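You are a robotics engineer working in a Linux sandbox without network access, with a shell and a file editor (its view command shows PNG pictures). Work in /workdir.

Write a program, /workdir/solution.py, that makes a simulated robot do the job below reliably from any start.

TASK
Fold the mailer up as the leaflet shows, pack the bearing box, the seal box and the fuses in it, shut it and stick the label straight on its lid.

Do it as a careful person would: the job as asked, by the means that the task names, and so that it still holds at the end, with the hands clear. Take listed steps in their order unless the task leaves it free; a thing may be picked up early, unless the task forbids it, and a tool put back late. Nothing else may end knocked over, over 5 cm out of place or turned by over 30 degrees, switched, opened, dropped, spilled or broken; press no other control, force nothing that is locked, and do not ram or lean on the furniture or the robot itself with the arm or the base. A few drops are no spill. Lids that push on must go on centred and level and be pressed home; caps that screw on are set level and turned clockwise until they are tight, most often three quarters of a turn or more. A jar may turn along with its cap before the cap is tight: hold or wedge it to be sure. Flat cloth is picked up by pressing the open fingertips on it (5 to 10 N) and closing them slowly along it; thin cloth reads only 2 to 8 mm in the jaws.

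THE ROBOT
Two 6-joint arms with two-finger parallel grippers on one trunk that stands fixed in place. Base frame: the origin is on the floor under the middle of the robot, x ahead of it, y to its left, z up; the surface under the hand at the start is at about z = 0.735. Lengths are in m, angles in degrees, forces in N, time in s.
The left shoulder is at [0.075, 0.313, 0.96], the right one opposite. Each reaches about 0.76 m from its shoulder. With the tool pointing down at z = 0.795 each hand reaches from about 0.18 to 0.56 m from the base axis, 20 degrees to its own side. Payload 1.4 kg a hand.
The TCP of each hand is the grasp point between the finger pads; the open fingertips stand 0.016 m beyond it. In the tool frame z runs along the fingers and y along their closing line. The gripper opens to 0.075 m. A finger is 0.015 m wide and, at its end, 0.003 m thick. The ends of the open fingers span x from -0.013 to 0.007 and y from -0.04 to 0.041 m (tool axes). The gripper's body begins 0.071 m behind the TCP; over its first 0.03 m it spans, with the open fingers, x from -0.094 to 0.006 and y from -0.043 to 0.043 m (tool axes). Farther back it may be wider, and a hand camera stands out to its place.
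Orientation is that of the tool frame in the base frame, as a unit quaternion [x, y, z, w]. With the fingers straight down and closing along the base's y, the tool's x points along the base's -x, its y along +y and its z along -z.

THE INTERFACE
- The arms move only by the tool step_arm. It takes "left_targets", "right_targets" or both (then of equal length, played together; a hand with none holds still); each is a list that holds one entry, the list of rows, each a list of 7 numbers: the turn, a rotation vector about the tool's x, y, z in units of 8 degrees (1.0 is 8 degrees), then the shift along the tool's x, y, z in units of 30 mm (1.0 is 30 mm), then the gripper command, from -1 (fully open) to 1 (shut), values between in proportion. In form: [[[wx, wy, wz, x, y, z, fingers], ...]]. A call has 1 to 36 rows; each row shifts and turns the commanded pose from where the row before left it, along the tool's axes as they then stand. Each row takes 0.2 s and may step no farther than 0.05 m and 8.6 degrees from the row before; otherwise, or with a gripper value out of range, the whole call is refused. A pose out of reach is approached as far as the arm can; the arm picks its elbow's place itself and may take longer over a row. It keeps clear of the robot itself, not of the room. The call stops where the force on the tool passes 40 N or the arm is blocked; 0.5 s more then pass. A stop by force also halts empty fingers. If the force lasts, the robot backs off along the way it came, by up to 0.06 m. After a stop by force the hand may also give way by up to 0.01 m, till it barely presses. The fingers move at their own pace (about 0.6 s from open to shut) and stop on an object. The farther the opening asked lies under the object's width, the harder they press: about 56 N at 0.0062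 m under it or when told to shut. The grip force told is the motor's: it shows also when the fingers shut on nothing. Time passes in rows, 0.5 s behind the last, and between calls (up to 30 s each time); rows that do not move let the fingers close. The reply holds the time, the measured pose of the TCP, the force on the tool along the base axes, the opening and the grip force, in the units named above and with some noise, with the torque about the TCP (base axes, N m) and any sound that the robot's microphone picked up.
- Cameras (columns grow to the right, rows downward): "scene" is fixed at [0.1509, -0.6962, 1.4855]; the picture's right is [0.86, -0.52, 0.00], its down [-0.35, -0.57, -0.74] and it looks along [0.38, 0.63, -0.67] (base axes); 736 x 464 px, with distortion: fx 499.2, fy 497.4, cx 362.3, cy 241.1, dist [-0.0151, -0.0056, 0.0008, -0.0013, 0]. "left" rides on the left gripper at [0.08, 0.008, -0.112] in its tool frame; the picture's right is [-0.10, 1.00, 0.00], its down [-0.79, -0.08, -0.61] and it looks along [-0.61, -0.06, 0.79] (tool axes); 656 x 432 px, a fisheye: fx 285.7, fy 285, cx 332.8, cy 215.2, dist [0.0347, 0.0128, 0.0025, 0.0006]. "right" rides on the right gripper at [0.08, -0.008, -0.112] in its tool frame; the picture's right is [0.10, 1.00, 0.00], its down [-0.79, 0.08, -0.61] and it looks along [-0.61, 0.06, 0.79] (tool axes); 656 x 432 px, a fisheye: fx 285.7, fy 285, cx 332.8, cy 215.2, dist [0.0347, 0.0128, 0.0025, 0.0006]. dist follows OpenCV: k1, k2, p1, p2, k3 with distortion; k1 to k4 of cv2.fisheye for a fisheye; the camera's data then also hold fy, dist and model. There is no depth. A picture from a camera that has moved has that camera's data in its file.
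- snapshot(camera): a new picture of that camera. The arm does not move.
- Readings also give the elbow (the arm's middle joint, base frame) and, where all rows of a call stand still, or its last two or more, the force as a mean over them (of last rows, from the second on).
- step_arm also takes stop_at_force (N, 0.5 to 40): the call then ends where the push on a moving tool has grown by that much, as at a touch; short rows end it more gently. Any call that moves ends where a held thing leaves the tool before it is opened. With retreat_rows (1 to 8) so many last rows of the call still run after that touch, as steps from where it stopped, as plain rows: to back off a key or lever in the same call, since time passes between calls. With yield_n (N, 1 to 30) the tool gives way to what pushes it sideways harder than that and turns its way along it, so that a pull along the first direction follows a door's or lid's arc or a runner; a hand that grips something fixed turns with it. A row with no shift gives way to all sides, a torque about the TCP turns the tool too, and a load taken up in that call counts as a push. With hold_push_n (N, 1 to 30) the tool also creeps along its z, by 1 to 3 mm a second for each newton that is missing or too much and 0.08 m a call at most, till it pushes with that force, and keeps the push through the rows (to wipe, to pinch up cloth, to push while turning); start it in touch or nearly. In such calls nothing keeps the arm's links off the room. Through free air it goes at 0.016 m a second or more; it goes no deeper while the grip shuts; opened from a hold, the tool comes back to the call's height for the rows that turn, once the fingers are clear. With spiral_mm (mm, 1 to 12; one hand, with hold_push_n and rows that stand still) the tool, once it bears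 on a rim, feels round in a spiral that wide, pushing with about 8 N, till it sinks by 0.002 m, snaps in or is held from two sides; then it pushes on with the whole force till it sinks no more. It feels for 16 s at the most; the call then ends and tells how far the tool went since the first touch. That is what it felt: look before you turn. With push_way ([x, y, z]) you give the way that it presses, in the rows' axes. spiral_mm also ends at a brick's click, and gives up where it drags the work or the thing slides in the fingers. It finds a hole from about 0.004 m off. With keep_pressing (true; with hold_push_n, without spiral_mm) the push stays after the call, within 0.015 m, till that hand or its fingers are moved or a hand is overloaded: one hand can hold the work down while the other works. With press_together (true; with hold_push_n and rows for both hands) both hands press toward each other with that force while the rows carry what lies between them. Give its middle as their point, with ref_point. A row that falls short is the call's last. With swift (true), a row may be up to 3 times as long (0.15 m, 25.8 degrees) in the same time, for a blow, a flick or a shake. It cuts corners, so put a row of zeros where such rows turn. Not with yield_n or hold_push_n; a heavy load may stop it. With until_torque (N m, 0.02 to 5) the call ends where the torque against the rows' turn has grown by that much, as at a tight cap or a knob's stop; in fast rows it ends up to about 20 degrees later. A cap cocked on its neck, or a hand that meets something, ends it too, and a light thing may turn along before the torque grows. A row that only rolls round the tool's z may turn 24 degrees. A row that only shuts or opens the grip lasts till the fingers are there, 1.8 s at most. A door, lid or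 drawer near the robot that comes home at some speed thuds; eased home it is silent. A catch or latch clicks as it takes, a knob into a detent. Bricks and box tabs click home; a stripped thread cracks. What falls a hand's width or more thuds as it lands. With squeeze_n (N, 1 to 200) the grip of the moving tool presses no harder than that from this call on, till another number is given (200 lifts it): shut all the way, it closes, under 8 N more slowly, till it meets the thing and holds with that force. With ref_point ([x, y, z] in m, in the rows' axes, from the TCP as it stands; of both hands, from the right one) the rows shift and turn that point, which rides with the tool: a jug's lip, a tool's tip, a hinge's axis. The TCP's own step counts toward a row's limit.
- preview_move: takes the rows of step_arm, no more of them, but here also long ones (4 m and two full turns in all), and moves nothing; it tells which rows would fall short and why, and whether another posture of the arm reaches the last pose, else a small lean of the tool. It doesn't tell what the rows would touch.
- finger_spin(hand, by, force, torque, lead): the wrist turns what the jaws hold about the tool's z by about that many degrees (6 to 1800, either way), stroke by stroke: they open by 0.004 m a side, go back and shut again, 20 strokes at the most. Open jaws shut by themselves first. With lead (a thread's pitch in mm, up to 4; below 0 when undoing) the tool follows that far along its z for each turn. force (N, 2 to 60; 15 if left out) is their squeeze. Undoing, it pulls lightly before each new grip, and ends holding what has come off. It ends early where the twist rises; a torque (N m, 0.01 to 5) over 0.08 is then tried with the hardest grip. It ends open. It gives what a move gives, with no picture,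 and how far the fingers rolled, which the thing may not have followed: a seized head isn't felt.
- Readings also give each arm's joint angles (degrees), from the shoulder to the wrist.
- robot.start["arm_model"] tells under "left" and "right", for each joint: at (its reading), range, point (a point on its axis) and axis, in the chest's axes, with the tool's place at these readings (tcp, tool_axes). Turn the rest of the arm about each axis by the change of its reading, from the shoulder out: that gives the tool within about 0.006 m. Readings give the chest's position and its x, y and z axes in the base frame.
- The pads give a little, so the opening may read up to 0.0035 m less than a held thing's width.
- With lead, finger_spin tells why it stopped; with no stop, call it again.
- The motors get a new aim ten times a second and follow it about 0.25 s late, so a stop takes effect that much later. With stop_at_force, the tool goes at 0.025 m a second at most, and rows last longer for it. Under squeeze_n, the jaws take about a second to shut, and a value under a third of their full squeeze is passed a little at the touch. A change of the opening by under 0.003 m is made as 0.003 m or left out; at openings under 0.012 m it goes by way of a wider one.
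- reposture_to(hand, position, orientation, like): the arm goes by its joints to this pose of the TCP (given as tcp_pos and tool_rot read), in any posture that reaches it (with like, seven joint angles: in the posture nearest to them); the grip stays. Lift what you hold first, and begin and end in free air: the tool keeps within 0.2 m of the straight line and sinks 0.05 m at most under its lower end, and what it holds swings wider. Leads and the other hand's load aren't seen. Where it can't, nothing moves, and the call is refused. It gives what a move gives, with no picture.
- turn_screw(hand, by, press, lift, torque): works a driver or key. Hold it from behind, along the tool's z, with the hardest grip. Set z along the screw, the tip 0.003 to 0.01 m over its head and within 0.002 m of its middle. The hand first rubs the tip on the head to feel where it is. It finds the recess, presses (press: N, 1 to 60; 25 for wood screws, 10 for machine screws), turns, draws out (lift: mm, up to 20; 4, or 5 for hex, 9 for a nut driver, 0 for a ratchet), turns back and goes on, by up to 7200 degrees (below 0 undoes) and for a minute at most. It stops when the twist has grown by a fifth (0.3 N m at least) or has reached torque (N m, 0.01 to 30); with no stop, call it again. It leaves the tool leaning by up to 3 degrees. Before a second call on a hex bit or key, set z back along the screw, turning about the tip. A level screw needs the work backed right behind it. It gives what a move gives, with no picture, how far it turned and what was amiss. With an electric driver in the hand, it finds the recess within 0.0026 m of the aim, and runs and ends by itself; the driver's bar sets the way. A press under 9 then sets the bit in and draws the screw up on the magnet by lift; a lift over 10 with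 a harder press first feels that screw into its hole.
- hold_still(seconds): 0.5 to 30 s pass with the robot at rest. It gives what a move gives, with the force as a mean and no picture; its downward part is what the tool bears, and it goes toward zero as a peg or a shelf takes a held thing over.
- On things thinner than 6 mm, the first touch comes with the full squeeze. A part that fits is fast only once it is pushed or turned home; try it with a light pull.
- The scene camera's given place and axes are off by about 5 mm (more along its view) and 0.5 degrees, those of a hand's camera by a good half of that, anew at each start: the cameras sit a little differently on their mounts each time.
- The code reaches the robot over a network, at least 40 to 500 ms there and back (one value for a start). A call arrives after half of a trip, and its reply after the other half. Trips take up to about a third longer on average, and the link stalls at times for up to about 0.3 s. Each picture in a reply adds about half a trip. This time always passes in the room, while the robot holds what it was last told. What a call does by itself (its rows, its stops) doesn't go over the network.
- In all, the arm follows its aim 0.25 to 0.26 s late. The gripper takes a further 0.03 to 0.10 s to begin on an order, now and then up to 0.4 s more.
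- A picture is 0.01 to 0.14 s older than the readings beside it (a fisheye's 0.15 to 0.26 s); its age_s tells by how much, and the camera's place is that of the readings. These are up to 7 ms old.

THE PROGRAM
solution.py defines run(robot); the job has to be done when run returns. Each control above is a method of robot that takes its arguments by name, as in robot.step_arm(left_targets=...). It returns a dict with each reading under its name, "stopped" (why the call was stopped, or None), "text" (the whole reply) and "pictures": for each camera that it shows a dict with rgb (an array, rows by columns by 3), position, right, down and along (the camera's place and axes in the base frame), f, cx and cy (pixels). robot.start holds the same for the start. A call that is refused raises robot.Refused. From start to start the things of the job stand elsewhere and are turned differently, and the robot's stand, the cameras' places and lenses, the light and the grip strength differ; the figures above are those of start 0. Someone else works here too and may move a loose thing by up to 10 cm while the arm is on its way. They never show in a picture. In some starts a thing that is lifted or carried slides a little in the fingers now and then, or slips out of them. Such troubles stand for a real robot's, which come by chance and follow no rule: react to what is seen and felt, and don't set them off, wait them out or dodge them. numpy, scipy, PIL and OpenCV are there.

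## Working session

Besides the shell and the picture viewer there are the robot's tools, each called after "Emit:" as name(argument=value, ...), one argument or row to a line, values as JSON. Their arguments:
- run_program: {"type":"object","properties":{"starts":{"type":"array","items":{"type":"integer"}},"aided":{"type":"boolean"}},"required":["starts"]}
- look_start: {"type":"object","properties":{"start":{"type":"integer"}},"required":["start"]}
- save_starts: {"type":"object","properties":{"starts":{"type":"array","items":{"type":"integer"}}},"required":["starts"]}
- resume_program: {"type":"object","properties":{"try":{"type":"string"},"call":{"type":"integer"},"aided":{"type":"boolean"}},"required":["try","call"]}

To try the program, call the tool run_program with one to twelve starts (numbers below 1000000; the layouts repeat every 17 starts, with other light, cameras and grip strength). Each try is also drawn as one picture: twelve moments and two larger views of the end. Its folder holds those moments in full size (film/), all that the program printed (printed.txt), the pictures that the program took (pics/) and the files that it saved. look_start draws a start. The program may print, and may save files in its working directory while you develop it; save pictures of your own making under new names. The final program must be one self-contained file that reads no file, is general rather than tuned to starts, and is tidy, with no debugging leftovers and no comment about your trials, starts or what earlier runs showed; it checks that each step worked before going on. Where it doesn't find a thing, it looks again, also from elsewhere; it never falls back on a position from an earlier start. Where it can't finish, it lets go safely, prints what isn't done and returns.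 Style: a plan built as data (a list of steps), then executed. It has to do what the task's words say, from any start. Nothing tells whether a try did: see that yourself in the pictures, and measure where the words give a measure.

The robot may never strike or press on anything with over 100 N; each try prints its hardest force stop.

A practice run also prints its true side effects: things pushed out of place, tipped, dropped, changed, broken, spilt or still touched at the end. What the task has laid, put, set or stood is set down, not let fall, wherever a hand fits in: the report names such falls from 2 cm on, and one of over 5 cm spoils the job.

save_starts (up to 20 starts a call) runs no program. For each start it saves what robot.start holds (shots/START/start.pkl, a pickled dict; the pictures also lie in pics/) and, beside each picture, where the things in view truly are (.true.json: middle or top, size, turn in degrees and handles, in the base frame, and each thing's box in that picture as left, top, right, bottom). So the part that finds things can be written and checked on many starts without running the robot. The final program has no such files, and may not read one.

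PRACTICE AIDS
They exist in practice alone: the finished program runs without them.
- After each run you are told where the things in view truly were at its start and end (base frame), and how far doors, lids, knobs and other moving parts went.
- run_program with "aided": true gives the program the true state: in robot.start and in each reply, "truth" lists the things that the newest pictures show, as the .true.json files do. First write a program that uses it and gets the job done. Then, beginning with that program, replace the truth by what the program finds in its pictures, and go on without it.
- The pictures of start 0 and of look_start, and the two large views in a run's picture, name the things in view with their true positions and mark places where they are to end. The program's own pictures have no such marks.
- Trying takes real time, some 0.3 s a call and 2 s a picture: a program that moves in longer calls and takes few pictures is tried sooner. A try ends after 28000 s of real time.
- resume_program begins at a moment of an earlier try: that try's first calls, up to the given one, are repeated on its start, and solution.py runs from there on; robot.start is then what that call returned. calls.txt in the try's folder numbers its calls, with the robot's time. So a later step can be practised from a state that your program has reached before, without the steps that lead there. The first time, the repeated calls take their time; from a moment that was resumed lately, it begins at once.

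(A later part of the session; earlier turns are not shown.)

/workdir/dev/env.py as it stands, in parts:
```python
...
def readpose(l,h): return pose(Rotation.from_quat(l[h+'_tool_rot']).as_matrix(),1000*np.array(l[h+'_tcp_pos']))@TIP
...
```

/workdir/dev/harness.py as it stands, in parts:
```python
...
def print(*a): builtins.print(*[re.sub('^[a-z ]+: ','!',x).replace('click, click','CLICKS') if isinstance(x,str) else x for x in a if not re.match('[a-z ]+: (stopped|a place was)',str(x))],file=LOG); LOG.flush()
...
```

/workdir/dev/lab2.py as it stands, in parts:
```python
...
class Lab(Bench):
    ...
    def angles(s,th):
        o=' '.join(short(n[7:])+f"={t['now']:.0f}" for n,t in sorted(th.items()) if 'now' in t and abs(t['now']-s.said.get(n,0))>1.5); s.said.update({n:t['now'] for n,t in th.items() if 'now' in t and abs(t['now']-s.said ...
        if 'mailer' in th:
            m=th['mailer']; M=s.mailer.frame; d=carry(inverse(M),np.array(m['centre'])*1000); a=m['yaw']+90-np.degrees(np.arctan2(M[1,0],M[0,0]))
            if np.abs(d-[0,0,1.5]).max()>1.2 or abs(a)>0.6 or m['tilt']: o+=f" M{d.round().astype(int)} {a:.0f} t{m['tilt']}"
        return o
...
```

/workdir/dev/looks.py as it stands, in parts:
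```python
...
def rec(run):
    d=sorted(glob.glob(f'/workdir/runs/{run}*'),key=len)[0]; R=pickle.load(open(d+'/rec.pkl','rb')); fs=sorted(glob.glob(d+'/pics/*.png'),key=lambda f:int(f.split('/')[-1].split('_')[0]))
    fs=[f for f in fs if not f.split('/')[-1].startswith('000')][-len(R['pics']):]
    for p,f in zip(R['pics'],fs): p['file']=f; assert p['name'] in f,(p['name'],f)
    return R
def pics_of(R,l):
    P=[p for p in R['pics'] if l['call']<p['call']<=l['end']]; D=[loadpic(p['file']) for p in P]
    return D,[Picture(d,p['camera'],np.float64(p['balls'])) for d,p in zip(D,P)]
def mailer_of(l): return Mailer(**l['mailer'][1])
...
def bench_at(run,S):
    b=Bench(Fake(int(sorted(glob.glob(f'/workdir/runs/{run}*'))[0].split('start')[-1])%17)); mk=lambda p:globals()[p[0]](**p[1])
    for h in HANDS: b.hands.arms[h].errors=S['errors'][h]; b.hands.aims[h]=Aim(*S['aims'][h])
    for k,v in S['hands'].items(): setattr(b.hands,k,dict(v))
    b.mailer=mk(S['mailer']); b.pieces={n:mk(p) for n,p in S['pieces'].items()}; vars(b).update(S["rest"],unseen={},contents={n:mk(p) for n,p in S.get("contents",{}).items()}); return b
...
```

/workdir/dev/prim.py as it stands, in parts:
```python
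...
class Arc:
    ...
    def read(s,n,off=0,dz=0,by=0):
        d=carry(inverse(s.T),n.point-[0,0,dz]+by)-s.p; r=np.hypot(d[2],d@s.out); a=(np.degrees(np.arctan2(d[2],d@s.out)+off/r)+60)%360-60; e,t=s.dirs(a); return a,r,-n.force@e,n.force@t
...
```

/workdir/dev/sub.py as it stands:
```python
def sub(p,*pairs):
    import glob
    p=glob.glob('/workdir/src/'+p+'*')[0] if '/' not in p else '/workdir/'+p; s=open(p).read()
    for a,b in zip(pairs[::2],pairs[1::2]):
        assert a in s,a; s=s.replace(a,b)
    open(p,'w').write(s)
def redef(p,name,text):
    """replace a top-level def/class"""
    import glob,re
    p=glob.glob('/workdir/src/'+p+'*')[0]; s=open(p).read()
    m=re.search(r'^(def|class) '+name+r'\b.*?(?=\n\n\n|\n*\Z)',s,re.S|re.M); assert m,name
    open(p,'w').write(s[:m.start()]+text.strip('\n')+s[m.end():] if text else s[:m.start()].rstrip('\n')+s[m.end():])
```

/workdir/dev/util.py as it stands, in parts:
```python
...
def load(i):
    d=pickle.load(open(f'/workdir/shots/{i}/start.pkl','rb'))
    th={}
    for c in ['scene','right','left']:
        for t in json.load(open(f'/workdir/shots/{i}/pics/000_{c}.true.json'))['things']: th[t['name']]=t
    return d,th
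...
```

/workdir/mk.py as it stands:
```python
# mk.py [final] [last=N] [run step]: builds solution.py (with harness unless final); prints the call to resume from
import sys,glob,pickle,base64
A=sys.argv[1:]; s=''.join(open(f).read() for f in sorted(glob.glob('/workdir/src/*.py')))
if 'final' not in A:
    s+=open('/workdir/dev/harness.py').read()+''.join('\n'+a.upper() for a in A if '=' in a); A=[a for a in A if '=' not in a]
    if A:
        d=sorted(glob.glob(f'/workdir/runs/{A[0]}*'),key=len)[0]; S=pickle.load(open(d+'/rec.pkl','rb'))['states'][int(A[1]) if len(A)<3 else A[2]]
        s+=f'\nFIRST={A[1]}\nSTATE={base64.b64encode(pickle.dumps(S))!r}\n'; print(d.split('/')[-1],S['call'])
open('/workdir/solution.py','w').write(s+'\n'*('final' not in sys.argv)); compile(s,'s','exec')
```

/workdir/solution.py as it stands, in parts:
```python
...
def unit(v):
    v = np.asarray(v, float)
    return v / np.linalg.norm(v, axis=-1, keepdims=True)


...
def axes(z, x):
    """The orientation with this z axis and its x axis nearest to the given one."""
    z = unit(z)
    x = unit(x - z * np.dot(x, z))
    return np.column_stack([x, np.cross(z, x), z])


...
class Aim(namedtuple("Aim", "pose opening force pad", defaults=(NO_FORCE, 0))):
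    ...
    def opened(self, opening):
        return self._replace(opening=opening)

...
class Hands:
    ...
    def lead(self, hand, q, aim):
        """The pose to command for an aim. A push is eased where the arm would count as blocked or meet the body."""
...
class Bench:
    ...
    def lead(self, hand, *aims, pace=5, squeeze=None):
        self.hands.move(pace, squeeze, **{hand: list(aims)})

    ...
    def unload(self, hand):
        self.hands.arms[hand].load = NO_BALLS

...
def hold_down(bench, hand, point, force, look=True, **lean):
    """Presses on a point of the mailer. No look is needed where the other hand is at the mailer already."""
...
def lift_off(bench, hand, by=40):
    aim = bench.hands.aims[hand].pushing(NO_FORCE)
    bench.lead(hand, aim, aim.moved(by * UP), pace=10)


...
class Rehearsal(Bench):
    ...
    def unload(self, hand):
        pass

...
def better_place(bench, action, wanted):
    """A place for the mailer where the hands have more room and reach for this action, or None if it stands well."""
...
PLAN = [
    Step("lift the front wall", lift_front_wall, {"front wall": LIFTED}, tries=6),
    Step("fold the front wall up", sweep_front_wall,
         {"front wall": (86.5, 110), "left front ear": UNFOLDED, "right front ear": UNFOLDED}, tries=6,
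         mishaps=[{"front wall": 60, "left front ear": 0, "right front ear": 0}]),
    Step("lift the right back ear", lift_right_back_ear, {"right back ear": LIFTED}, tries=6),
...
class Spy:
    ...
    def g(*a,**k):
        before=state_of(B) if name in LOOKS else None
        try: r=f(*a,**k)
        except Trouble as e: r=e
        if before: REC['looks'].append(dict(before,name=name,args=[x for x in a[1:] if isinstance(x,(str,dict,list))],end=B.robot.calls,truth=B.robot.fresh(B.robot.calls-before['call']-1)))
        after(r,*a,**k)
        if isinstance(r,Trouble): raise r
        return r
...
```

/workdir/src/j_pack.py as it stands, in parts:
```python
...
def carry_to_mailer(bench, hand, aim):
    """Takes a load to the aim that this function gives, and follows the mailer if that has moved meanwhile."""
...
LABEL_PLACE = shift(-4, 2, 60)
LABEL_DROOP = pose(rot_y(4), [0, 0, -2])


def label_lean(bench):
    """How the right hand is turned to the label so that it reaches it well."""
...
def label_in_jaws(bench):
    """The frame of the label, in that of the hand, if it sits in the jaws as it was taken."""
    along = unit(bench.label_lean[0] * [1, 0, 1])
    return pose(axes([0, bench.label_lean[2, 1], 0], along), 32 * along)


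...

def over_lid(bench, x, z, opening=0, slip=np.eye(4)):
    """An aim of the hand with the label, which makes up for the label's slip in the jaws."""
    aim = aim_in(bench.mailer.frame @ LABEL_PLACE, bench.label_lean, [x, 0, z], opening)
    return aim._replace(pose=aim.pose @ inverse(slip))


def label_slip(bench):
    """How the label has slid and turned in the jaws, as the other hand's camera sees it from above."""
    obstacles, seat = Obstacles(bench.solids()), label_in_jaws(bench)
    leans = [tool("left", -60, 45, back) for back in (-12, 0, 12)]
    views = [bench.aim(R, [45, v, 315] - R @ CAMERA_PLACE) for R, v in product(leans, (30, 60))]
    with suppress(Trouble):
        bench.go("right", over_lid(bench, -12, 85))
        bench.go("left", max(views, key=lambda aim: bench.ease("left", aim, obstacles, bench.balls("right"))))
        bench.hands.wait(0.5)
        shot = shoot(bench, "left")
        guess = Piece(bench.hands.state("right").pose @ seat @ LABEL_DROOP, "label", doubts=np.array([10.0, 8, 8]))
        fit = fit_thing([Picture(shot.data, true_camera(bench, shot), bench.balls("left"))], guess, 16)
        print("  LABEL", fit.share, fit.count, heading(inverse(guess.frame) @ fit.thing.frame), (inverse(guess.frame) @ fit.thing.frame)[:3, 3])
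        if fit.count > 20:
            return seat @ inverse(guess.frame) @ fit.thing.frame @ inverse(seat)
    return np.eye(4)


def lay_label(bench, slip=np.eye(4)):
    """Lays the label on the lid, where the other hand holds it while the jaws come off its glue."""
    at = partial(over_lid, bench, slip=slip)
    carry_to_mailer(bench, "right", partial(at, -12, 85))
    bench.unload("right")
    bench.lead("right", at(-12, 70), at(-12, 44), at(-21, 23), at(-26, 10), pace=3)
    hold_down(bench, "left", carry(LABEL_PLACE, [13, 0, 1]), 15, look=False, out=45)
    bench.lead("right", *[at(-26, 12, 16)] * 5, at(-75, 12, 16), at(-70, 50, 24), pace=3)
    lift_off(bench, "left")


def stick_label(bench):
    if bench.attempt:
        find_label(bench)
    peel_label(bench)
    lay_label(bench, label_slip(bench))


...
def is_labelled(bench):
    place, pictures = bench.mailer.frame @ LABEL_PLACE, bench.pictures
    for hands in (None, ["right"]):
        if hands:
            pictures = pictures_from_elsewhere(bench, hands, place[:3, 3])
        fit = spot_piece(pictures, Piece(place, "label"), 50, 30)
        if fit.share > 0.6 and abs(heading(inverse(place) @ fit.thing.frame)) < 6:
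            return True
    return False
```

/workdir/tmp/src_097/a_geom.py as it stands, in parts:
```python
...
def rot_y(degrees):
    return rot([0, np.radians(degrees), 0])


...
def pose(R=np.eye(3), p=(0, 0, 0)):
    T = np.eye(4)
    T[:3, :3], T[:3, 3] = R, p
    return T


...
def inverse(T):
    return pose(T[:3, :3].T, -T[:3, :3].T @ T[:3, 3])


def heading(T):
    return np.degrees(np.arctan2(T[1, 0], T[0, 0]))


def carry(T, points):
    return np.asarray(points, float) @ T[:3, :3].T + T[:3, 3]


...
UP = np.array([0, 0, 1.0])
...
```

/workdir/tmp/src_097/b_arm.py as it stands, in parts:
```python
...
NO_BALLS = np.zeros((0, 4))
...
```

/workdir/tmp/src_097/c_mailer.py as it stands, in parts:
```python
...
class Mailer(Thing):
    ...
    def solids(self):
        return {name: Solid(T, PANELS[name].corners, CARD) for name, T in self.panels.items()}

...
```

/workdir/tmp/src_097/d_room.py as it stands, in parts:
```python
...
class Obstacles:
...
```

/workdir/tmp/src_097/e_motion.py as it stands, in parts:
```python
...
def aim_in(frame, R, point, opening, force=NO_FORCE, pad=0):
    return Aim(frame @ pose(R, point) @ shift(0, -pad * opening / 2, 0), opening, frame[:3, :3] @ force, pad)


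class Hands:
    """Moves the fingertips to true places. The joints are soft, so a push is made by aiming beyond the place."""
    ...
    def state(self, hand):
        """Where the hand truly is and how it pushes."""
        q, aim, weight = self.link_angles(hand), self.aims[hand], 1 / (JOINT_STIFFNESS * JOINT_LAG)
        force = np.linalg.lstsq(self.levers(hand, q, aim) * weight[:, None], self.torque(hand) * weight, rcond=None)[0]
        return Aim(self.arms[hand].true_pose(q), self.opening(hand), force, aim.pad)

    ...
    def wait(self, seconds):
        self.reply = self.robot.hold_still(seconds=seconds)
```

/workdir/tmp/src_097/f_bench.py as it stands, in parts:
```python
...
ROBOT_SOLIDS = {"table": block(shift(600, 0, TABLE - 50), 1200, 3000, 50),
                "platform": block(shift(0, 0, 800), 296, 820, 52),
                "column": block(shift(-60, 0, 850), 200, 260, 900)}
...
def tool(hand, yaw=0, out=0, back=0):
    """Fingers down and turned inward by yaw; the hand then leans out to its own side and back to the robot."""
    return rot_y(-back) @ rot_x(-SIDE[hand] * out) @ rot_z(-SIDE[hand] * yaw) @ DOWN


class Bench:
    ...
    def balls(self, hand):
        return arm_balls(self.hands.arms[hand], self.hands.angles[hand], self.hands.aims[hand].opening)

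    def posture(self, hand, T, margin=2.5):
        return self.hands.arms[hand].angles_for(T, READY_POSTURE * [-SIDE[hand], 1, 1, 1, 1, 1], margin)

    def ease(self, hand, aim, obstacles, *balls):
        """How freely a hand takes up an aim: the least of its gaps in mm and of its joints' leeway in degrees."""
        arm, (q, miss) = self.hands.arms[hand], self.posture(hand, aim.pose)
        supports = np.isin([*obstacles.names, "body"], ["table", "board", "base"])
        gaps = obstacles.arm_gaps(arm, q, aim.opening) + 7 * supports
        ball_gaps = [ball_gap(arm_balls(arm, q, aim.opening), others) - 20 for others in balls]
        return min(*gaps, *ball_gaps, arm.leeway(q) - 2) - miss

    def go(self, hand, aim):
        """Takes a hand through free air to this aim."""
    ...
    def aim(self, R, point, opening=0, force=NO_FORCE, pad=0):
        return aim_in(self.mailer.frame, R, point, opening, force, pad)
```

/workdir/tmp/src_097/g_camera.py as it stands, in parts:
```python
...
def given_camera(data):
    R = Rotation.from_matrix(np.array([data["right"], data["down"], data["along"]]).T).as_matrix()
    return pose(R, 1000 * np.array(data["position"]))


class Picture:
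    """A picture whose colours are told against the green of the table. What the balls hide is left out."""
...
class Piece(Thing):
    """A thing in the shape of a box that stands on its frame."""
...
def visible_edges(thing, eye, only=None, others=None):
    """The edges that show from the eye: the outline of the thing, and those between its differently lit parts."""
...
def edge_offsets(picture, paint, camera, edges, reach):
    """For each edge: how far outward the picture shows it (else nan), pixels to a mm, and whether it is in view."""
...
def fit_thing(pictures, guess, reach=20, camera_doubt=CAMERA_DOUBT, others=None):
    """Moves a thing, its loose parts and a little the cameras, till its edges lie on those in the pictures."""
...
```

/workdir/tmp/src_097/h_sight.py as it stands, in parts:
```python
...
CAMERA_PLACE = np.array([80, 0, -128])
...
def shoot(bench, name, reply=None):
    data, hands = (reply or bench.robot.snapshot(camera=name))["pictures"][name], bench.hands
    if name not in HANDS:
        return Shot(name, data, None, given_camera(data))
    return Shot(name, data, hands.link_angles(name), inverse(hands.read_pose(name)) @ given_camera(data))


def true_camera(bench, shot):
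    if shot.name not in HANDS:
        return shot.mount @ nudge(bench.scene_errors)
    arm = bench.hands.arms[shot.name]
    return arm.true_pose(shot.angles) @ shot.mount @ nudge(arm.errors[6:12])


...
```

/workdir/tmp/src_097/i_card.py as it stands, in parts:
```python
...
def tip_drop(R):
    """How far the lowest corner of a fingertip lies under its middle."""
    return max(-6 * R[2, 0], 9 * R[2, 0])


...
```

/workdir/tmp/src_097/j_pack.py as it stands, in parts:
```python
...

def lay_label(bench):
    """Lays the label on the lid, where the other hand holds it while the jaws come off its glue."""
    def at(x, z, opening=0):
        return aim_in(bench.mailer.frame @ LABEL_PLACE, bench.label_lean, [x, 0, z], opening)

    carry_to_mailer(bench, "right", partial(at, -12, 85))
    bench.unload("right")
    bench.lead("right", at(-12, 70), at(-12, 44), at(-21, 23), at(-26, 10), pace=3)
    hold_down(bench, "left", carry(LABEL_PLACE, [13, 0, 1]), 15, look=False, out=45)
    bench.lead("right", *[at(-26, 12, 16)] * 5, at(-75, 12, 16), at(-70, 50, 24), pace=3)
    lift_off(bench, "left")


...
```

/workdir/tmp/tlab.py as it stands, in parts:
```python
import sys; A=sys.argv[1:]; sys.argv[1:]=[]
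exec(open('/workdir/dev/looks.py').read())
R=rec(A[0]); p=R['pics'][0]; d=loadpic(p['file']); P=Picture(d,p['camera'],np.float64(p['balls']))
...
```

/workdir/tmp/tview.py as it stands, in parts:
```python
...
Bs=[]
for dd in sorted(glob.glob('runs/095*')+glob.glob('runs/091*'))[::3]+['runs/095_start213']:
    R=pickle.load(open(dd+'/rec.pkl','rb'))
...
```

Emit:
resume_program(
  try="097_start315",
  call=614,
  aided=true,
)

```text
start 315: the program ran to its end; ended at 1711 s after 31 calls; force stops 0; side effects: none; picture: runs/101_start315/film.png
truly, at the start (base frame, m): mailer middle [0.339, -0.245, 0.736], turned -114.0 degrees; bearing box middle [0.48, 0.079, 0.753], turned -15.0 degrees; mailer inside top [0.343, -0.247, 0.738], turned -114.0 degrees; seal box middle [0.519, 0.156, 0.758], turned -26.0 degrees; fuses middle [0.558, 0.232, 0.755], turned -16.0 degrees; label middle [0.373, -0.547, 0.81], turned -118.0 degrees; mailer front wall middle [0.261, -0.211, 0.736], turned to 0.0 degrees (shut 90.0, open 0.0); mailer back wall middle [0.418, -0.279, 0.736], turned to -0.0 degrees (shut 90.0, open 0.0); mailer left outer wall middle [0.388, -0.133, 0.736], turned to -0.0 degrees (shut 90.0, open 0.0); mailer left front ear middle [0.308, -0.106, 0.736], turned to -0.0 degrees (shut 90.0, open 0.0); mailer right outer wall middle [0.29, -0.357, 0.736], turned to -0.0 degrees (shut 90.0, open 0.0); mailer right front ear middle [0.216, -0.316, 0.736], turned to -0.0 degrees (shut 90.0, open 0.0); mailer left wall top middle [0.401, -0.103, 0.736], turned to 0.0 degrees (shut 90.0, open 0.0); mailer left back ear middle [0.462, -0.174, 0.736], turned to 0.0 degrees (shut 90.0, open 0.0); mailer right back ear middle [0.37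, -0.384, 0.736], turned to 0.0 degrees (shut 90.0, open 0.0); mailer right wall top middle [0.277, -0.387, 0.736], turned to 0.0 degrees (shut 90.0, open 0.0)
truly, at the end (base frame, m): label middle [0.434, -0.094, 0.794], turned -89.0 degrees; mailer left wall top middle [0.428, -0.007, 0.795], turned to 81.5 degrees (shut 90.0, open 0.0); mailer right wall top middle [0.432, -0.187, 0.795], turned to 83.3 degrees (shut 90.0, open 0.0); spares board middle [0.519, 0.156, 0.739], turned -19.0 degrees; mailer left outer wall middle [0.428, -0.003, 0.766], turned to 89.6 degrees (shut 90.0, open 0.0); mailer right outer wall middle [0.432, -0.19, 0.766], turned to 89.6 degrees (shut 90.0, open 0.0); mailer left inner wall middle [0.428, -0.011, 0.767], turned to 97.7 degrees (shut 90.0, open 0.0); mailer right inner wall middle [0.432, -0.183, 0.767], turned to 95.9 degrees (shut 90.0, open 0.0); label feeder middle [0.41, -0.567, 0.772], turned -118.0 degrees; mailer left lid wing middle [0.429, -0.017, 0.771], turned to 96.4 degrees (shut 90.0, open 0.0); mailer lid middle [0.431, -0.097, 0.792], turned to 91.3 degrees (shut 90.0, open 0.0); mailer front wall middle [0.373, -0.098, 0.765], turned to 89.3 degrees (shut 90.0, open 0.0); mailer back wall middle [0.486, -0.096, 0.766], turned to 91.1 degrees (shut 90.0, open 0.0)
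truly, parts that move: mailer front wall turns from 90 (shut) to 0 (open) degrees: 0 at the start, 0 to 89.4 on the way, 89.3 at the end; mailer back wall turns from 90 (shut) to 0 (open) degrees: -0 at the start, -0 to 91.2 on the way, 91.1 at the end; mailer left outer wall turns from 90 (shut) to 0 (open) degrees: -0 at the start, -0 to 89.6 on the way, 89.6 at the end; mailer left front ear turns from 90 (shut) to 0 (open) degrees: -0 at the start, -0 to 89.5 on the way, 89.5 at the end; mailer right outer wall turns from 90 (shut) to 0 (open) degrees: -0 at the start, -0 to 89.6 on the way, 89.6 at the end; mailer right front ear turns from 90 (shut) to 0 (open) degrees: -0 at the start, -0 to 89.5 on the way, 89.5 at the end; mailer left wall top turns from 90 (shut) to 0 (open) degrees: 0 at the start, 0 to 81.5 on the way, 81.5 at the end; mailer left back ear turns from 90 (shut) to 0 (open) degrees: 0 at the start, 0 to 0 on the way, 0 at the end
reached all cpu 3
```

```bash
cd /workdir; r=$(ls runs | grep start315 | tail -1); ./lg $r 19 | cut -c1-150; ./tf $r 600 700 LA | cut -c1-600
```

```text
9
  [615] r-18,2,143 d-2,0,-2 F-1,0,1 w0.0 go
  [617] l114,18,190 d1,-1,3 F0,0,-0 w0.0 go
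LABEL 0.9565217391304348 44.0 7.406318733057273 [ 1.7  4.8 -0. ]
  [621] r-18,1,146 d-1,-1,-0 F1,1,-1 w0.0 go
  [625] r-29,2,74 d3,0,3 F0,0,-1 w0.0 lay_label
  [626] l8,2,80 d-1,0,-1 F0,0,-0 w0.0 go
  [627] l8,1,62 d-1,-1,1 F0,0,-10 w0.0 hold_down
  [629] r-76,0,110 d0,-1,-1 F0,0,-1 w22.4 lay_label
  [630] l6,1,98 d-3,-1,-3 F0,0,0 w0.0 lift_off
  [631] r-55,-264,173 d0,0,-2 F0,0,1 w0.0 go
  [632] l-47,266,174 d0,0,-1 F0,0,0 w0.0 go
9[635] @428,-93,1 
[615]441,-91,852,y7,t45 [616]442,-90,853,y7,t45 [617]442,-91,854,y7,t45 [621]440,-95,855,y1,t44 [625]438,-94,803,y1,t2 [627]438,-94,802,y1,t2 [628]434,-94,794,y1,t2 
```

```bash
cd /workdir && python - <<'E'
import sys; sys.path.insert(0,'dev')
from sub import sub, redef
redef('j_','over_lid','''def over_lid(bench, x, z, opening=0):
    return aim_in(bench.mailer.frame @ LABEL_PLACE, bench.label_lean, [x, 0, z], opening)
''')
redef('j_','label_slip','''def straighten_label(bench):
    """Looks at the held label from above with the other hand, and makes up for any turn of it in the jaws."""
    obstacles, seat = Obstacles(bench.solids()), label_in_jaws(bench)
    leans = [tool("left", -60, 45, back) for back in (-12, 0, 12)]
    views = [bench.aim(R, [45, v, 315] - R @ CAMERA_PLACE) for R, v in product(leans, (30, 60))]
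    bench.go("right", over_lid(bench, -12, 85))
    with suppress(Trouble):
        bench.go("left", max(views, key=lambda aim: bench.ease("left", aim, obstacles, bench.balls("right"))))
        bench.hands.wait(0.5)
        shot = shoot(bench, "left")
        guess = Piece(bench.hands.state("right").pose @ seat @ LABEL_DROOP, "label", doubts=np.array([10.0, 8, 8]))
        fit = fit_thing([Picture(shot.data, true_camera(bench, shot), bench.balls("left"))], guess, 16)
        print("  LABEL", fit.share, fit.count, heading(inverse(guess.frame) @ fit.thing.frame), (inverse(guess.frame) @ fit.thing.frame)[:3, 3])
        if fit.share > 0.6 and fit.count > 20:
            undo = seat @ inverse(fit.thing.frame) @ guess.frame @ inverse(seat)
            bench.label_lean = bench.label_lean @ undo[:3, :3]
''')
sub('j_','def lay_label(bench, slip=np.eye(4)):','def lay_label(bench):','partial(over_lid, bench, slip=slip)','partial(over_lid, bench)','''    lay_label(bench, label_slip(bench))''','''    straighten_label(bench)
    lay_label(bench)''')
E
cat > tmp/tview2.py <<'E'
import sys; sys.argv=sys.argv[:1]
exec(open('/workdir/dev/looks.py').read())
def swing(H,hand,route,aim): H.angles[hand]=route[-1]; H.aims[hand]=aim; N.append(len(route))
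Hands.swing=swing
for dd in sorted(glob.glob('runs/095*')+glob.glob('runs/091*')+['runs/085_start10']):
    R=pickle.load(open(dd+'/rec.pkl','rb'))
    if 20 not in R['states']: continue
    l=[l for l in R['looks'] if l['name']=='glance' and l['call']<R['states'][20]['call']][-1]; N=[]
    b=bench_at(dd[5:],l); seat=label_in_jaws(b); arm=b.hands.arms['right']; load_=arm.load=np.column_stack([carry(seat, list(product((-17, 8, 32), (-20, 0, 20), [0]))),[14]*9]); ob=Obstacles(b.solids())
    keys=list(product((-12,0,12),(30,60))); views=[b.aim(Rr:=tool('left',-60,45,k),[45,v,315]-Rr@CAMERA_PLACE) for k,v in keys]
    e=[b.ease('left',a,ob,b.balls('right')) for a in views]; i=np.argmax(e); o=f'{dd[-3:]} {keys[i]} e{e[i]:.0f}'
    try:
        b.go('left',views[i]); st=b.robot.start; mount=inverse(readpose(st,'left'))@given_camera(st['pictures']['left'])
        P=Picture(st['pictures']['left'],views[i].pose@mount,b.balls('left')); g=Piece(b.hands.aims['right'].pose@seat@LABEL_DROOP,'label'); ed=visible_edges(g,P.camera[:3,3])
        o+=f' vis{edge_offsets(P,P.light,P.camera,ed,2.5)[2].sum()}'
        lean=b.label_lean; A0=dict(b.hands.angles),dict(b.hands.aims)
        for turn in (-15,-8,0,8,15):
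            b.hands.angles,b.hands.aims=map(dict,A0); arm.load=load_
            b.label_lean=lean@rot_y(turn); o+=f' |{turn}:'
            try:
                b.go('right',over_lid(b,-12,85)); arm.load=NO_BALLS
                o+='%.0f'%min(b.ease('right',over_lid(b,*a),Obstacles(ROBOT_SOLIDS)) for a in ((-26,10),(-75,12,16),(-70,50,24)))
                b.hands.angles['right']=b.posture('right',over_lid(b,-26,10).pose)[0]; b.hands.aims['right']=over_lid(b,-26,10)
                Rr=tool('left',out=45); b.go('left',b.aim(Rr,carry(LABEL_PLACE,[13,0,1])+(tip_drop(Rr)+20)*UP))
            except Trouble as t: o+=' FAIL'+str(t)[4:9]
    except Trouble as t: o+=str(t)
    print(o,max(N))
E
python tmp/tview2.py
```

```text
t10 (12, 60) e19 vis46 |-15:3 |-8:8 |0:12 |8:13 |15:15 1
200 (12, 60) e19 vis46 |-15:-2 |-8:5 |0:9 |8:10 |15:12 1
201 (12, 60) e23 vis46 |-15:-17 |-8:-4 |0:4 |8:8 |15:9 1
202 (12, 60) e22 vis46 |-15:-10 |-8:1 |0:6 |8:7 |15:8 1
203 (12, 60) e20 vis46 |-15:-5 |-8:4 |0:7 |8:8 |15:10 1
204 (12, 60) e24 vis46 |-15:-18 |-8:-5 |0:4 |8:8 |15:9 1
205 (12, 60) e24 vis46 |-15:-20 |-8:-7 |0:3 |8:8 |15:11 1
206 (12, 60) e23 vis46 |-15:-19 |-8:-6 |0:3 |8:7 |15:8 1
207 (12, 60) e21 vis46 |-15:-7 |-8:3 |0:7 |8:8 |15:10 1
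208 (12, 60) e22 vis46 |-15:-8 |-8:2 |0:8 |8:8 |15:9 1
209 (12, 60) e19 vis46 |-15:-7 |-8:3 |0:8 |8:11 |15:12 1
210 (12, 60) e25 vis46 |-15:-21 |-8:-8 |0:3 |8:7 |15:8 1
211 (12, 60) e22 vis46 |-15:-8 |-8:2 |0:7 |8:8 |15:10 1
212 (12, 60) e21 vis46 |-15:-13 |-8:-0 |0:5 |8:9 |15:10 1
213 (12, 60) e28 vis46 |-15:-10 |-8:2 |0:8 |8:7 |15:7 1
215 (12, 60) e25 vis46 |-15:-20 |-8:-8 |0:3 |8:7 |15:9 1
216 (12, 60) e18 vis46 |-15:-5 |-8:4 |0:7 |8:6 |15:8 1
221 (12, 60) e22 vis46 |-15:-12 |-8:1 |0:6 |8:8 |15:9 1
222 (12, 60) e18 vis46 |-15:2 |-8:7 |0:12 |8:11 |15:13 1
```

```bash
cd /workdir && sed -i "s/o+='%.0f'%min(b.ease('right',over_lid(b,\*a),Obstacles(ROBOT_SOLIDS)) for a in ((-26,10),(-75,12,16),(-70,50,24)))/o+=','.join('%.0f'%b.ease('right',over_lid(b,*a),Obstacles(ROBOT_SOLIDS)) for a in ((-12,85),(-26,10),(-50,12,16),(-75,12,16),(-70,50,24)))/; s/for turn in (-15,-8,0,8,15)/for turn in (-15,-8)/" tmp/tview2.py && python tmp/tview2.py | cut -c1-100 | sed -n '2,13p'; sed -n '/def play/,/^    def [a-oq-z]/p' src/e_motion.py
```

```text
200 (12, 60) e19 vis46 |-15:5,4,2,-2,-0 |-8:8,8,6,5,5 1
201 (12, 60) e23 vis46 |-15:-0,-4,-10,-17,-15 |-8:5,3,1,-4,-3 1
202 (12, 60) e22 vis46 |-15:3,1,-3,-10,-8 |-8:7,6,4,1,2 1
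203 (12, 60) e20 vis46 |-15:5,3,1,-5,-3 |-8:8,7,6,4,4 1
204 (12, 60) e24 vis46 |-15:1,-4,-11,-18,-16 |-8:5,4,1,-5,-3 1
205 (12, 60) e24 vis46 |-15:-2,-6,-13,-20,-18 |-8:4,3,0,-7,-5 1
206 (12, 60) e23 vis46 |-15:-1,-5,-12,-19,-17 |-8:4,3,1,-6,-5 1
207 (12, 60) e21 vis46 |-15:3,2,-1,-7,-5 |-8:7,6,5,3,3 1
208 (12, 60) e22 vis46 |-15:4,2,-1,-8,-7 |-8:8,7,5,2,3 1
209 (12, 60) e19 vis46 |-15:4,3,-0,-7,-5 |-8:8,7,5,3,3 1
210 (12, 60) e25 vis46 |-15:-3,-7,-14,-21,-20 |-8:4,3,-1,-8,-7 1
211 (12, 60) e22 vis46 |-15:4,3,-1,-8,-7 |-8:8,7,5,2,3 1
    def play(self, tracks, **options):
        """Runs lists of (joint angles, aim), one entry for each row. It goes on after a harmless stop."""
        total, done = max(map(len, tracks.values())), 0
        while done < total:
            rows = range(done, min(done + 36, total))
            part = {hand: [track[min(i, len(track) - 1)] for i in rows] for hand, track in tracks.items()}
            done += self.send(part, **options)
            if stopped := self.reply["stopped"]:
                harmless = all(self.is_harmless(hand, stopped) for hand in tracks)
                total = max(total, done + 1)
                tracks = {hand: [(self.angles[hand], self.aims[hand])] for hand in HANDS} | tracks
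                self.adrift.update(HANDS)
                for hand in sorted(HANDS, key=lambda hand: self.aims[hand].force[2]) if harmless else ():
                    self.anchor(hand)
                for hand in self.adrift:
                    self.take_readings(hand)
                if not harmless:
                    for hand in HANDS if "left the tool" in stopped else ():
                        self.arms[hand].load = NO_BALLS
                    raise Trouble(stopped)
            elif "out of reach" in self.reply["text"]:
                raise Trouble("a place was out of reach")

    def is_harmless(self, hand, stop):
```

```bash
cd /workdir && python - <<'E'
import sys; sys.path.insert(0,'dev')
from sub import sub, redef
redef('j_','over_lid','''def over_lid(bench, x, z, opening=0, turn=0):
    """An aim of the hand with the label, which makes up for the label's turn in the jaws."""
    return aim_in(bench.mailer.frame @ LABEL_PLACE, bench.label_lean @ rot_y(-turn), [x, 0, z], opening)
''')
redef('j_','straighten_label','''def turn_in_jaws(bench):
    """How far the label has turned in the jaws, as the other hand sees it from above."""
    bench.go("right", over_lid(bench, -12, 85))
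    with suppress(Trouble):
        bench.go("left", bench.aim(tool("left", -60, 45, 12), [113, 19, 187]))
        bench.hands.wait(0.5)
        shot, held = shoot(bench, "left"), bench.hands.state("right").pose @ label_in_jaws(bench)
        guess = Piece(held @ LABEL_DROOP, "label", doubts=np.array([10.0, 8, 8]))
        fit = fit_thing([Picture(shot.data, true_camera(bench, shot), bench.balls("left"))], guess, 16)
        if fit.share > 0.6 and fit.count > 20:
            return heading(inverse(guess.frame) @ fit.thing.frame)
    return 0
''')
redef('j_','lay_label','''def lay_label(bench, turn=0):
    """Lays the label on the lid, where the other hand holds it while the jaws come off its glue."""
    at = partial(over_lid, bench, turn=np.clip(turn, *LABEL_TURNS_IN_REACH))
    carry_to_mailer(bench, "right", partial(at, -12, 85))
    bench.unload("right")
    bench.lead("right", at(-12, 70), at(-12, 44), at(-21, 23), at(-26, 10), pace=3)
    hold_down(bench, "left", carry(LABEL_PLACE, [13, 0, 1]), 15, look=False, out=45)
    bench.lead("right", *[at(-26, 12, 16)] * 5, over_lid(bench, -75, 12, 16), over_lid(bench, -70, 50, 24), pace=3)
    lift_off(bench, "left")
''')
sub('j_','''    straighten_label(bench)
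    lay_label(bench)''','''    lay_label(bench, turn_in_jaws(bench))''','axes([0, bench.label_lean[2, 1], 0], along)','axes([0, 1, 0], along)','''[0, 0, -2])
''','''[0, 0, -2])
LABEL_TURNS_IN_REACH = (-20, 11)
''')
E
sed -n '/^# -.*label/,/^def smooth_label/p' src/j_pack.py; grep -n '.\{121,\}' src/*.py
python mk.py x315 19 && cat >> solution.py <<'E'
def peel_label(bench):
    bench.hands.aims['right']=bench.hands.aims['right'].opened(0)
    bench.hands.arms['right'].load=np.column_stack([carry(label_in_jaws(bench), list(product((-17, 8, 32), (-20, 0, 20), [0]))),[14]*9])
def make_room(*a): pass
E
cat > tmp/treh.py <<'E'
import sys; sys.argv=sys.argv[:1]
exec(open('/workdir/dev/looks.py').read())
R=pickle.load(open('runs/095_start213/rec.pkl','rb')); b=bench_at('095_start213',R['states'][19]); g=better_place(b,PLAN[19].rehearsal,PLAN[19].place); print(g[:2,3],heading(g))
along, across = unit(b.label_lean[:2] * [1, 0, 1]); old=np.array([x * along + y * across for x, y in product((15, 40, 64), (-20, 0, 20))])
print(np.abs(old-carry(label_in_jaws(b), list(product((-17, 8, 32), (-20, 0, 20), [0])))).max())
E
python tmp/treh.py
```

```text
# ---------------------------------------------------------------- labelling

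LABEL_PLACE = shift(-4, 2, 60)
LABEL_DROOP = pose(rot_y(4), [0, 0, -2])
LABEL_TURNS_IN_REACH = (-20, 11)


def label_lean(bench):
    """How the right hand is turned to the label so that it reaches it well."""
    obstacles, frame = Obstacles(ROBOT_SOLIDS), bench.pieces["label"].frame

    def rating(lean):
        aim = aim_in(frame, tool("right", -90, *lean), [-28, 0, 3], 30)
        return (min(9, *(bench.ease("right", a, obstacles) for a in (aim, aim.drawn_back(30), aim.moved(80 * UP))))
                - 0.15 * np.hypot(0.5 * (lean[0] - 15), lean[1] - 50))

    return tool("right", -90, *max(product(range(0, 31, 5), range(38, 58, 2)), key=rating))


def label_in_jaws(bench):
    """The frame of the label, in that of the hand, if it sits in the jaws as it was taken."""
    along = unit(bench.label_lean[0] * [1, 0, 1])
    return pose(axes([0, 1, 0], along), 32 * along)


def peel_label(bench):
    """Takes the label by its free end and peels it off upward."""
    def at(x, z, opening=0):
        return aim_in(bench.pieces["label"].frame, bench.label_lean, [x, 0, z], opening)

    bench.go("right", at(-28, 3, 30).drawn_back(30))
    bench.pieces["label"] = see_closely(bench, "right", bench.pieces["label"])
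    bench.lead("right", at(-28, 3, 30).drawn_back(22), at(-28, 2, 30), pace=4)
    bench.lead("right", *[at(-27, 7)] * 4, pace=3, squeeze=200)
    bench.lift("right", carry(label_in_jaws(bench), list(product((-17, 8, 32), (-20, 0, 20), [0]))), 14,
               at(-21, 23), at(-14, 45), at(-14, 80), pace=3)


def over_lid(bench, x, z, opening=0, turn=0):
    """An aim of the hand with the label, which makes up for the label's turn in the jaws."""
    return aim_in(bench.mailer.frame @ LABEL_PLACE, bench.label_lean @ rot_y(-turn), [x, 0, z], opening)


def turn_in_jaws(bench):
    """How far the label has turned in the jaws, as the other hand sees it from above."""
    bench.go("right", over_lid(bench, -12, 85))
    with suppress(Trouble):
        bench.go("left", bench.aim(tool("left", -60, 45, 12), [113, 19, 187]))
        bench.hands.wait(0.5)
        shot, held = shoot(bench, "left"), bench.hands.state("right").pose @ label_in_jaws(bench)
        guess = Piece(held @ LABEL_DROOP, "label", doubts=np.array([10.0, 8, 8]))
        fit = fit_thing([Picture(shot.data, true_camera(bench, shot), bench.balls("left"))], guess, 16)
        if fit.share > 0.6 and fit.count > 20:
            return heading(inverse(guess.frame) @ fit.thing.frame)
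    return 0


def lay_label(bench, turn=0):
    """Lays the label on the lid, where the other hand holds it while the jaws come off its glue."""
    at = partial(over_lid, bench, turn=np.clip(turn, *LABEL_TURNS_IN_REACH))
    carry_to_mailer(bench, "right", partial(at, -12, 85))
    bench.unload("right")
    bench.lead("right", at(-12, 70), at(-12, 44), at(-21, 23), at(-26, 10), pace=3)
    hold_down(bench, "left", carry(LABEL_PLACE, [13, 0, 1]), 15, look=False, out=45)
    bench.lead("right", *[at(-26, 12, 16)] * 5, over_lid(bench, -75, 12, 16), over_lid(bench, -70, 50, 24), pace=3)
    lift_off(bench, "left")


def stick_label(bench):
    if bench.attempt:
        find_label(bench)
    peel_label(bench)
    lay_label(bench, turn_in_jaws(bench))


def smooth_label(bench):
x315 614
[430. -95.] 0.0
1.4210854715202004e-14
```

Emit:
resume_program(
  try="097_start315",
  call=614,
  aided=true,
)

```text
start 315: the program ran to its end; ended at 1711 s after 31 calls; force stops 0; side effects: none; picture: runs/102_start315/film.png
truly, at the start (base frame, m): mailer middle [0.339, -0.245, 0.736], turned -114.0 degrees; bearing box middle [0.48, 0.079, 0.753], turned -15.0 degrees; mailer inside top [0.343, -0.247, 0.738], turned -114.0 degrees; seal box middle [0.519, 0.156, 0.758], turned -26.0 degrees; fuses middle [0.558, 0.232, 0.755], turned -16.0 degrees; label middle [0.373, -0.547, 0.81], turned -118.0 degrees; mailer front wall middle [0.261, -0.211, 0.736], turned to 0.0 degrees (shut 90.0, open 0.0); mailer back wall middle [0.418, -0.279, 0.736], turned to -0.0 degrees (shut 90.0, open 0.0); mailer left outer wall middle [0.388, -0.133, 0.736], turned to -0.0 degrees (shut 90.0, open 0.0); mailer left front ear middle [0.308, -0.106, 0.736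], turned to -0.0 degrees (shut 90.0, open 0.0); mailer right outer wall middle [0.29, -0.357, 0.736], turned to -0.0 degrees (shut 90.0, open 0.0); mailer right front ear middle [0.216, -0.316, 0.736], turned to -0.0 degrees (shut 90.0, open 0.0); mailer left wall top middle [0.401, -0.103, 0.736], turned to 0.0 degrees (shut 90.0, open 0.0); mailer left back ear middle [0.462, -0.174, 0.736], turned to 0.0 degrees (shut 90.0, open 0.0); mailer right back ear middle [0.37, -0.384, 0.736], turned to 0.0 degrees (shut 90.0, open 0.0); mailer right wall top middle [0.277, -0.387, 0.736], turned to 0.0 degrees (shut 90.0, open 0.0)
truly, at the end (base frame, m): label middle [0.437, -0.094, 0.794], turned -89.0 degrees; mailer left wall top middle [0.43, -0.007, 0.795], turned to 81.5 degrees (shut 90.0, open 0.0); mailer right wall top middle [0.433, -0.187, 0.795], turned to 83.3 degrees (shut 90.0, open 0.0); spares board middle [0.519, 0.156, 0.739], turned -19.0 degrees; mailer left outer wall middle [0.43, -0.003, 0.766], turned to 89.6 degrees (shut 90.0, open 0.0); mailer right outer wall middle [0.433, -0.19, 0.766], turned to 89.6 degrees (shut 90.0, open 0.0); mailer left inner wall middle [0.43, -0.01, 0.767], turned to 97.7 degrees (shut 90.0, open 0.0); mailer right inner wall middle [0.433, -0.183, 0.767], turned to 95.9 degrees (shut 90.0, open 0.0); label feeder middle [0.41, -0.567, 0.772], turned -118.0 degrees; mailer left lid wing middle [0.43, -0.017, 0.771], turned to 96.5 degrees (shut 90.0, open 0.0); mailer lid middle [0.432, -0.097, 0.792], turned to 91.4 degrees (shut 90.0, open 0.0); mailer front wall middle [0.374, -0.098, 0.765], turned to 89.4 degrees (shut 90.0, open 0.0); mailer tuck flap middle [0.377, -0.098, 0.764], turned to 88.1 degrees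 (shut 90.0, open 0.0); mailer back wall middle [0.487, -0.096, 0.766], turned to 91.0 degrees (shut 90.0, open 0.0)
truly, parts that move: mailer front wall turns from 90 (shut) to 0 (open) degrees: 0 at the start, 0 to 89.4 on the way, 89.4 at the end; mailer back wall turns from 90 (shut) to 0 (open) degrees: -0 at the start, -0 to 91.1 on the way, 91 at the end; mailer left outer wall turns from 90 (shut) to 0 (open) degrees: -0 at the start, -0 to 89.6 on the way, 89.6 at the end; mailer left front ear turns from 90 (shut) to 0 (open) degrees: -0 at the start, -0 to 89.5 on the way, 89.5 at the end; mailer right outer wall turns from 90 (shut) to 0 (open) degrees: -0 at the start, -0 to 89.6 on the way, 89.6 at the end; mailer right front ear turns from 90 (shut) to 0 (open) degrees: -0 at the start, -0 to -0 on the way, -0 at the end; mailer left wall top turns from 90 (shut) to 0 (open) degrees: 0 at the start, 0 to 81.5 on the way, 81.5 at the end; mailer left back ear turns from 90 (shut) to 0 (open) degrees: 0 at the start, 0 to 0 on the way, 0 at the end
reached all cpu 3
```

```bash
cd /workdir; r=$(ls runs | grep start315 | tail -1); ./lg $r 19 | cut -c1-150; ./tf $r 600 700 LA | cut -c1-600; cat > tmp/tgl.py <<'E'
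import sys; A=sys.argv[1:]; sys.argv=sys.argv[:1]
exec(open('/workdir/dev/looks.py').read())
R=rec(A[0]); l=[l for l in R['looks'] if l['name']=='glance'][0]; D,P=pics_of(R,l); m=mailer_of(l)
for ps in (P,P[:1],P[1:2],P[2:],P[1:]):
    f=fit_thing(ps,replace(m,doubts=np.r_[(1,3,3),m.doubts[3:]/2]),8); print(f.count,f.expected,round(f.share,2),(inverse(m.frame)@f.thing.frame)[:2,3],round(heading(inverse(m.frame)@f.thing.frame),1))
E
python tmp/tgl.py $r
```

```text
9
  [615] r-18,2,143 d-2,0,-2 F-1,-1,2 w0.0 go
  [617] l113,17,191 d0,-2,4 F0,0,-0 w0.0 go
  [621] r-16,2,146 d0,0,1 F1,1,-1 w0.0 go
  [625] r-26,2,73 d4,0,3 F-2,-1,1 w0.0 lay_label
  [626] l7,2,79 d-2,0,-2 F0,1,0 w0.0 go
  [627] l7,2,61 d-2,0,0 F0,0,-10 w0.0 hold_down
  [629] r-74,2,109 d0,0,-1 F0,0,-0 w22.4 lay_label
  [630] l6,1,99 d-3,-1,-2 F0,0,-0 w0.0 lift_off
  [631] r-55,-264,173 d0,0,-2 F0,0,1 w0.0 go
  [632] l-47,267,173 d0,1,-2 F0,0,0 w0.0 go
9[635] @429,-92,1 
[615]441,-90,853,y7,t44 [616]441,-90,854,y7,t44 [617]442,-91,854,y7,t45 [621]442,-94,855,y1,t44 [624]442,-94,856,y1,t44 [625]440,-94,802,y1,t2 [628]437,-94,795,y1,t2 [638]437,-94,794,y1,t2 
461.0 487.0 0.95 [-0.1   0.97] -0.3
123.0 140.0 0.88 [-0.72  4.31] -1.1
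111.0 120.0 0.92 [1.26 1.42] -0.0
227.0 234.0 0.97 [-1.05 -0.06] -0.2
338.0 352.0 0.96 [-0.05  0.72] -0.2
```

```bash
cd /workdir && rm -rf tmp/src_103 && cp -r src tmp/src_103 && python mk.py final && cp solution.py tmp/final_103.py && python -c "import solution; print(len(solution.PLAN))" && grep -n 'open(\|pickle\|truth\|print(' solution.py; diff tmp/final_097.py solution.py | grep -c '^[<>]'
```

```text
21
2398:            print(f"{step.name}: {trouble}")
2418:        print(f"Stopped, because {trouble}. Not done: {'; '.join(step.name for step in to_do)}.")
40
```

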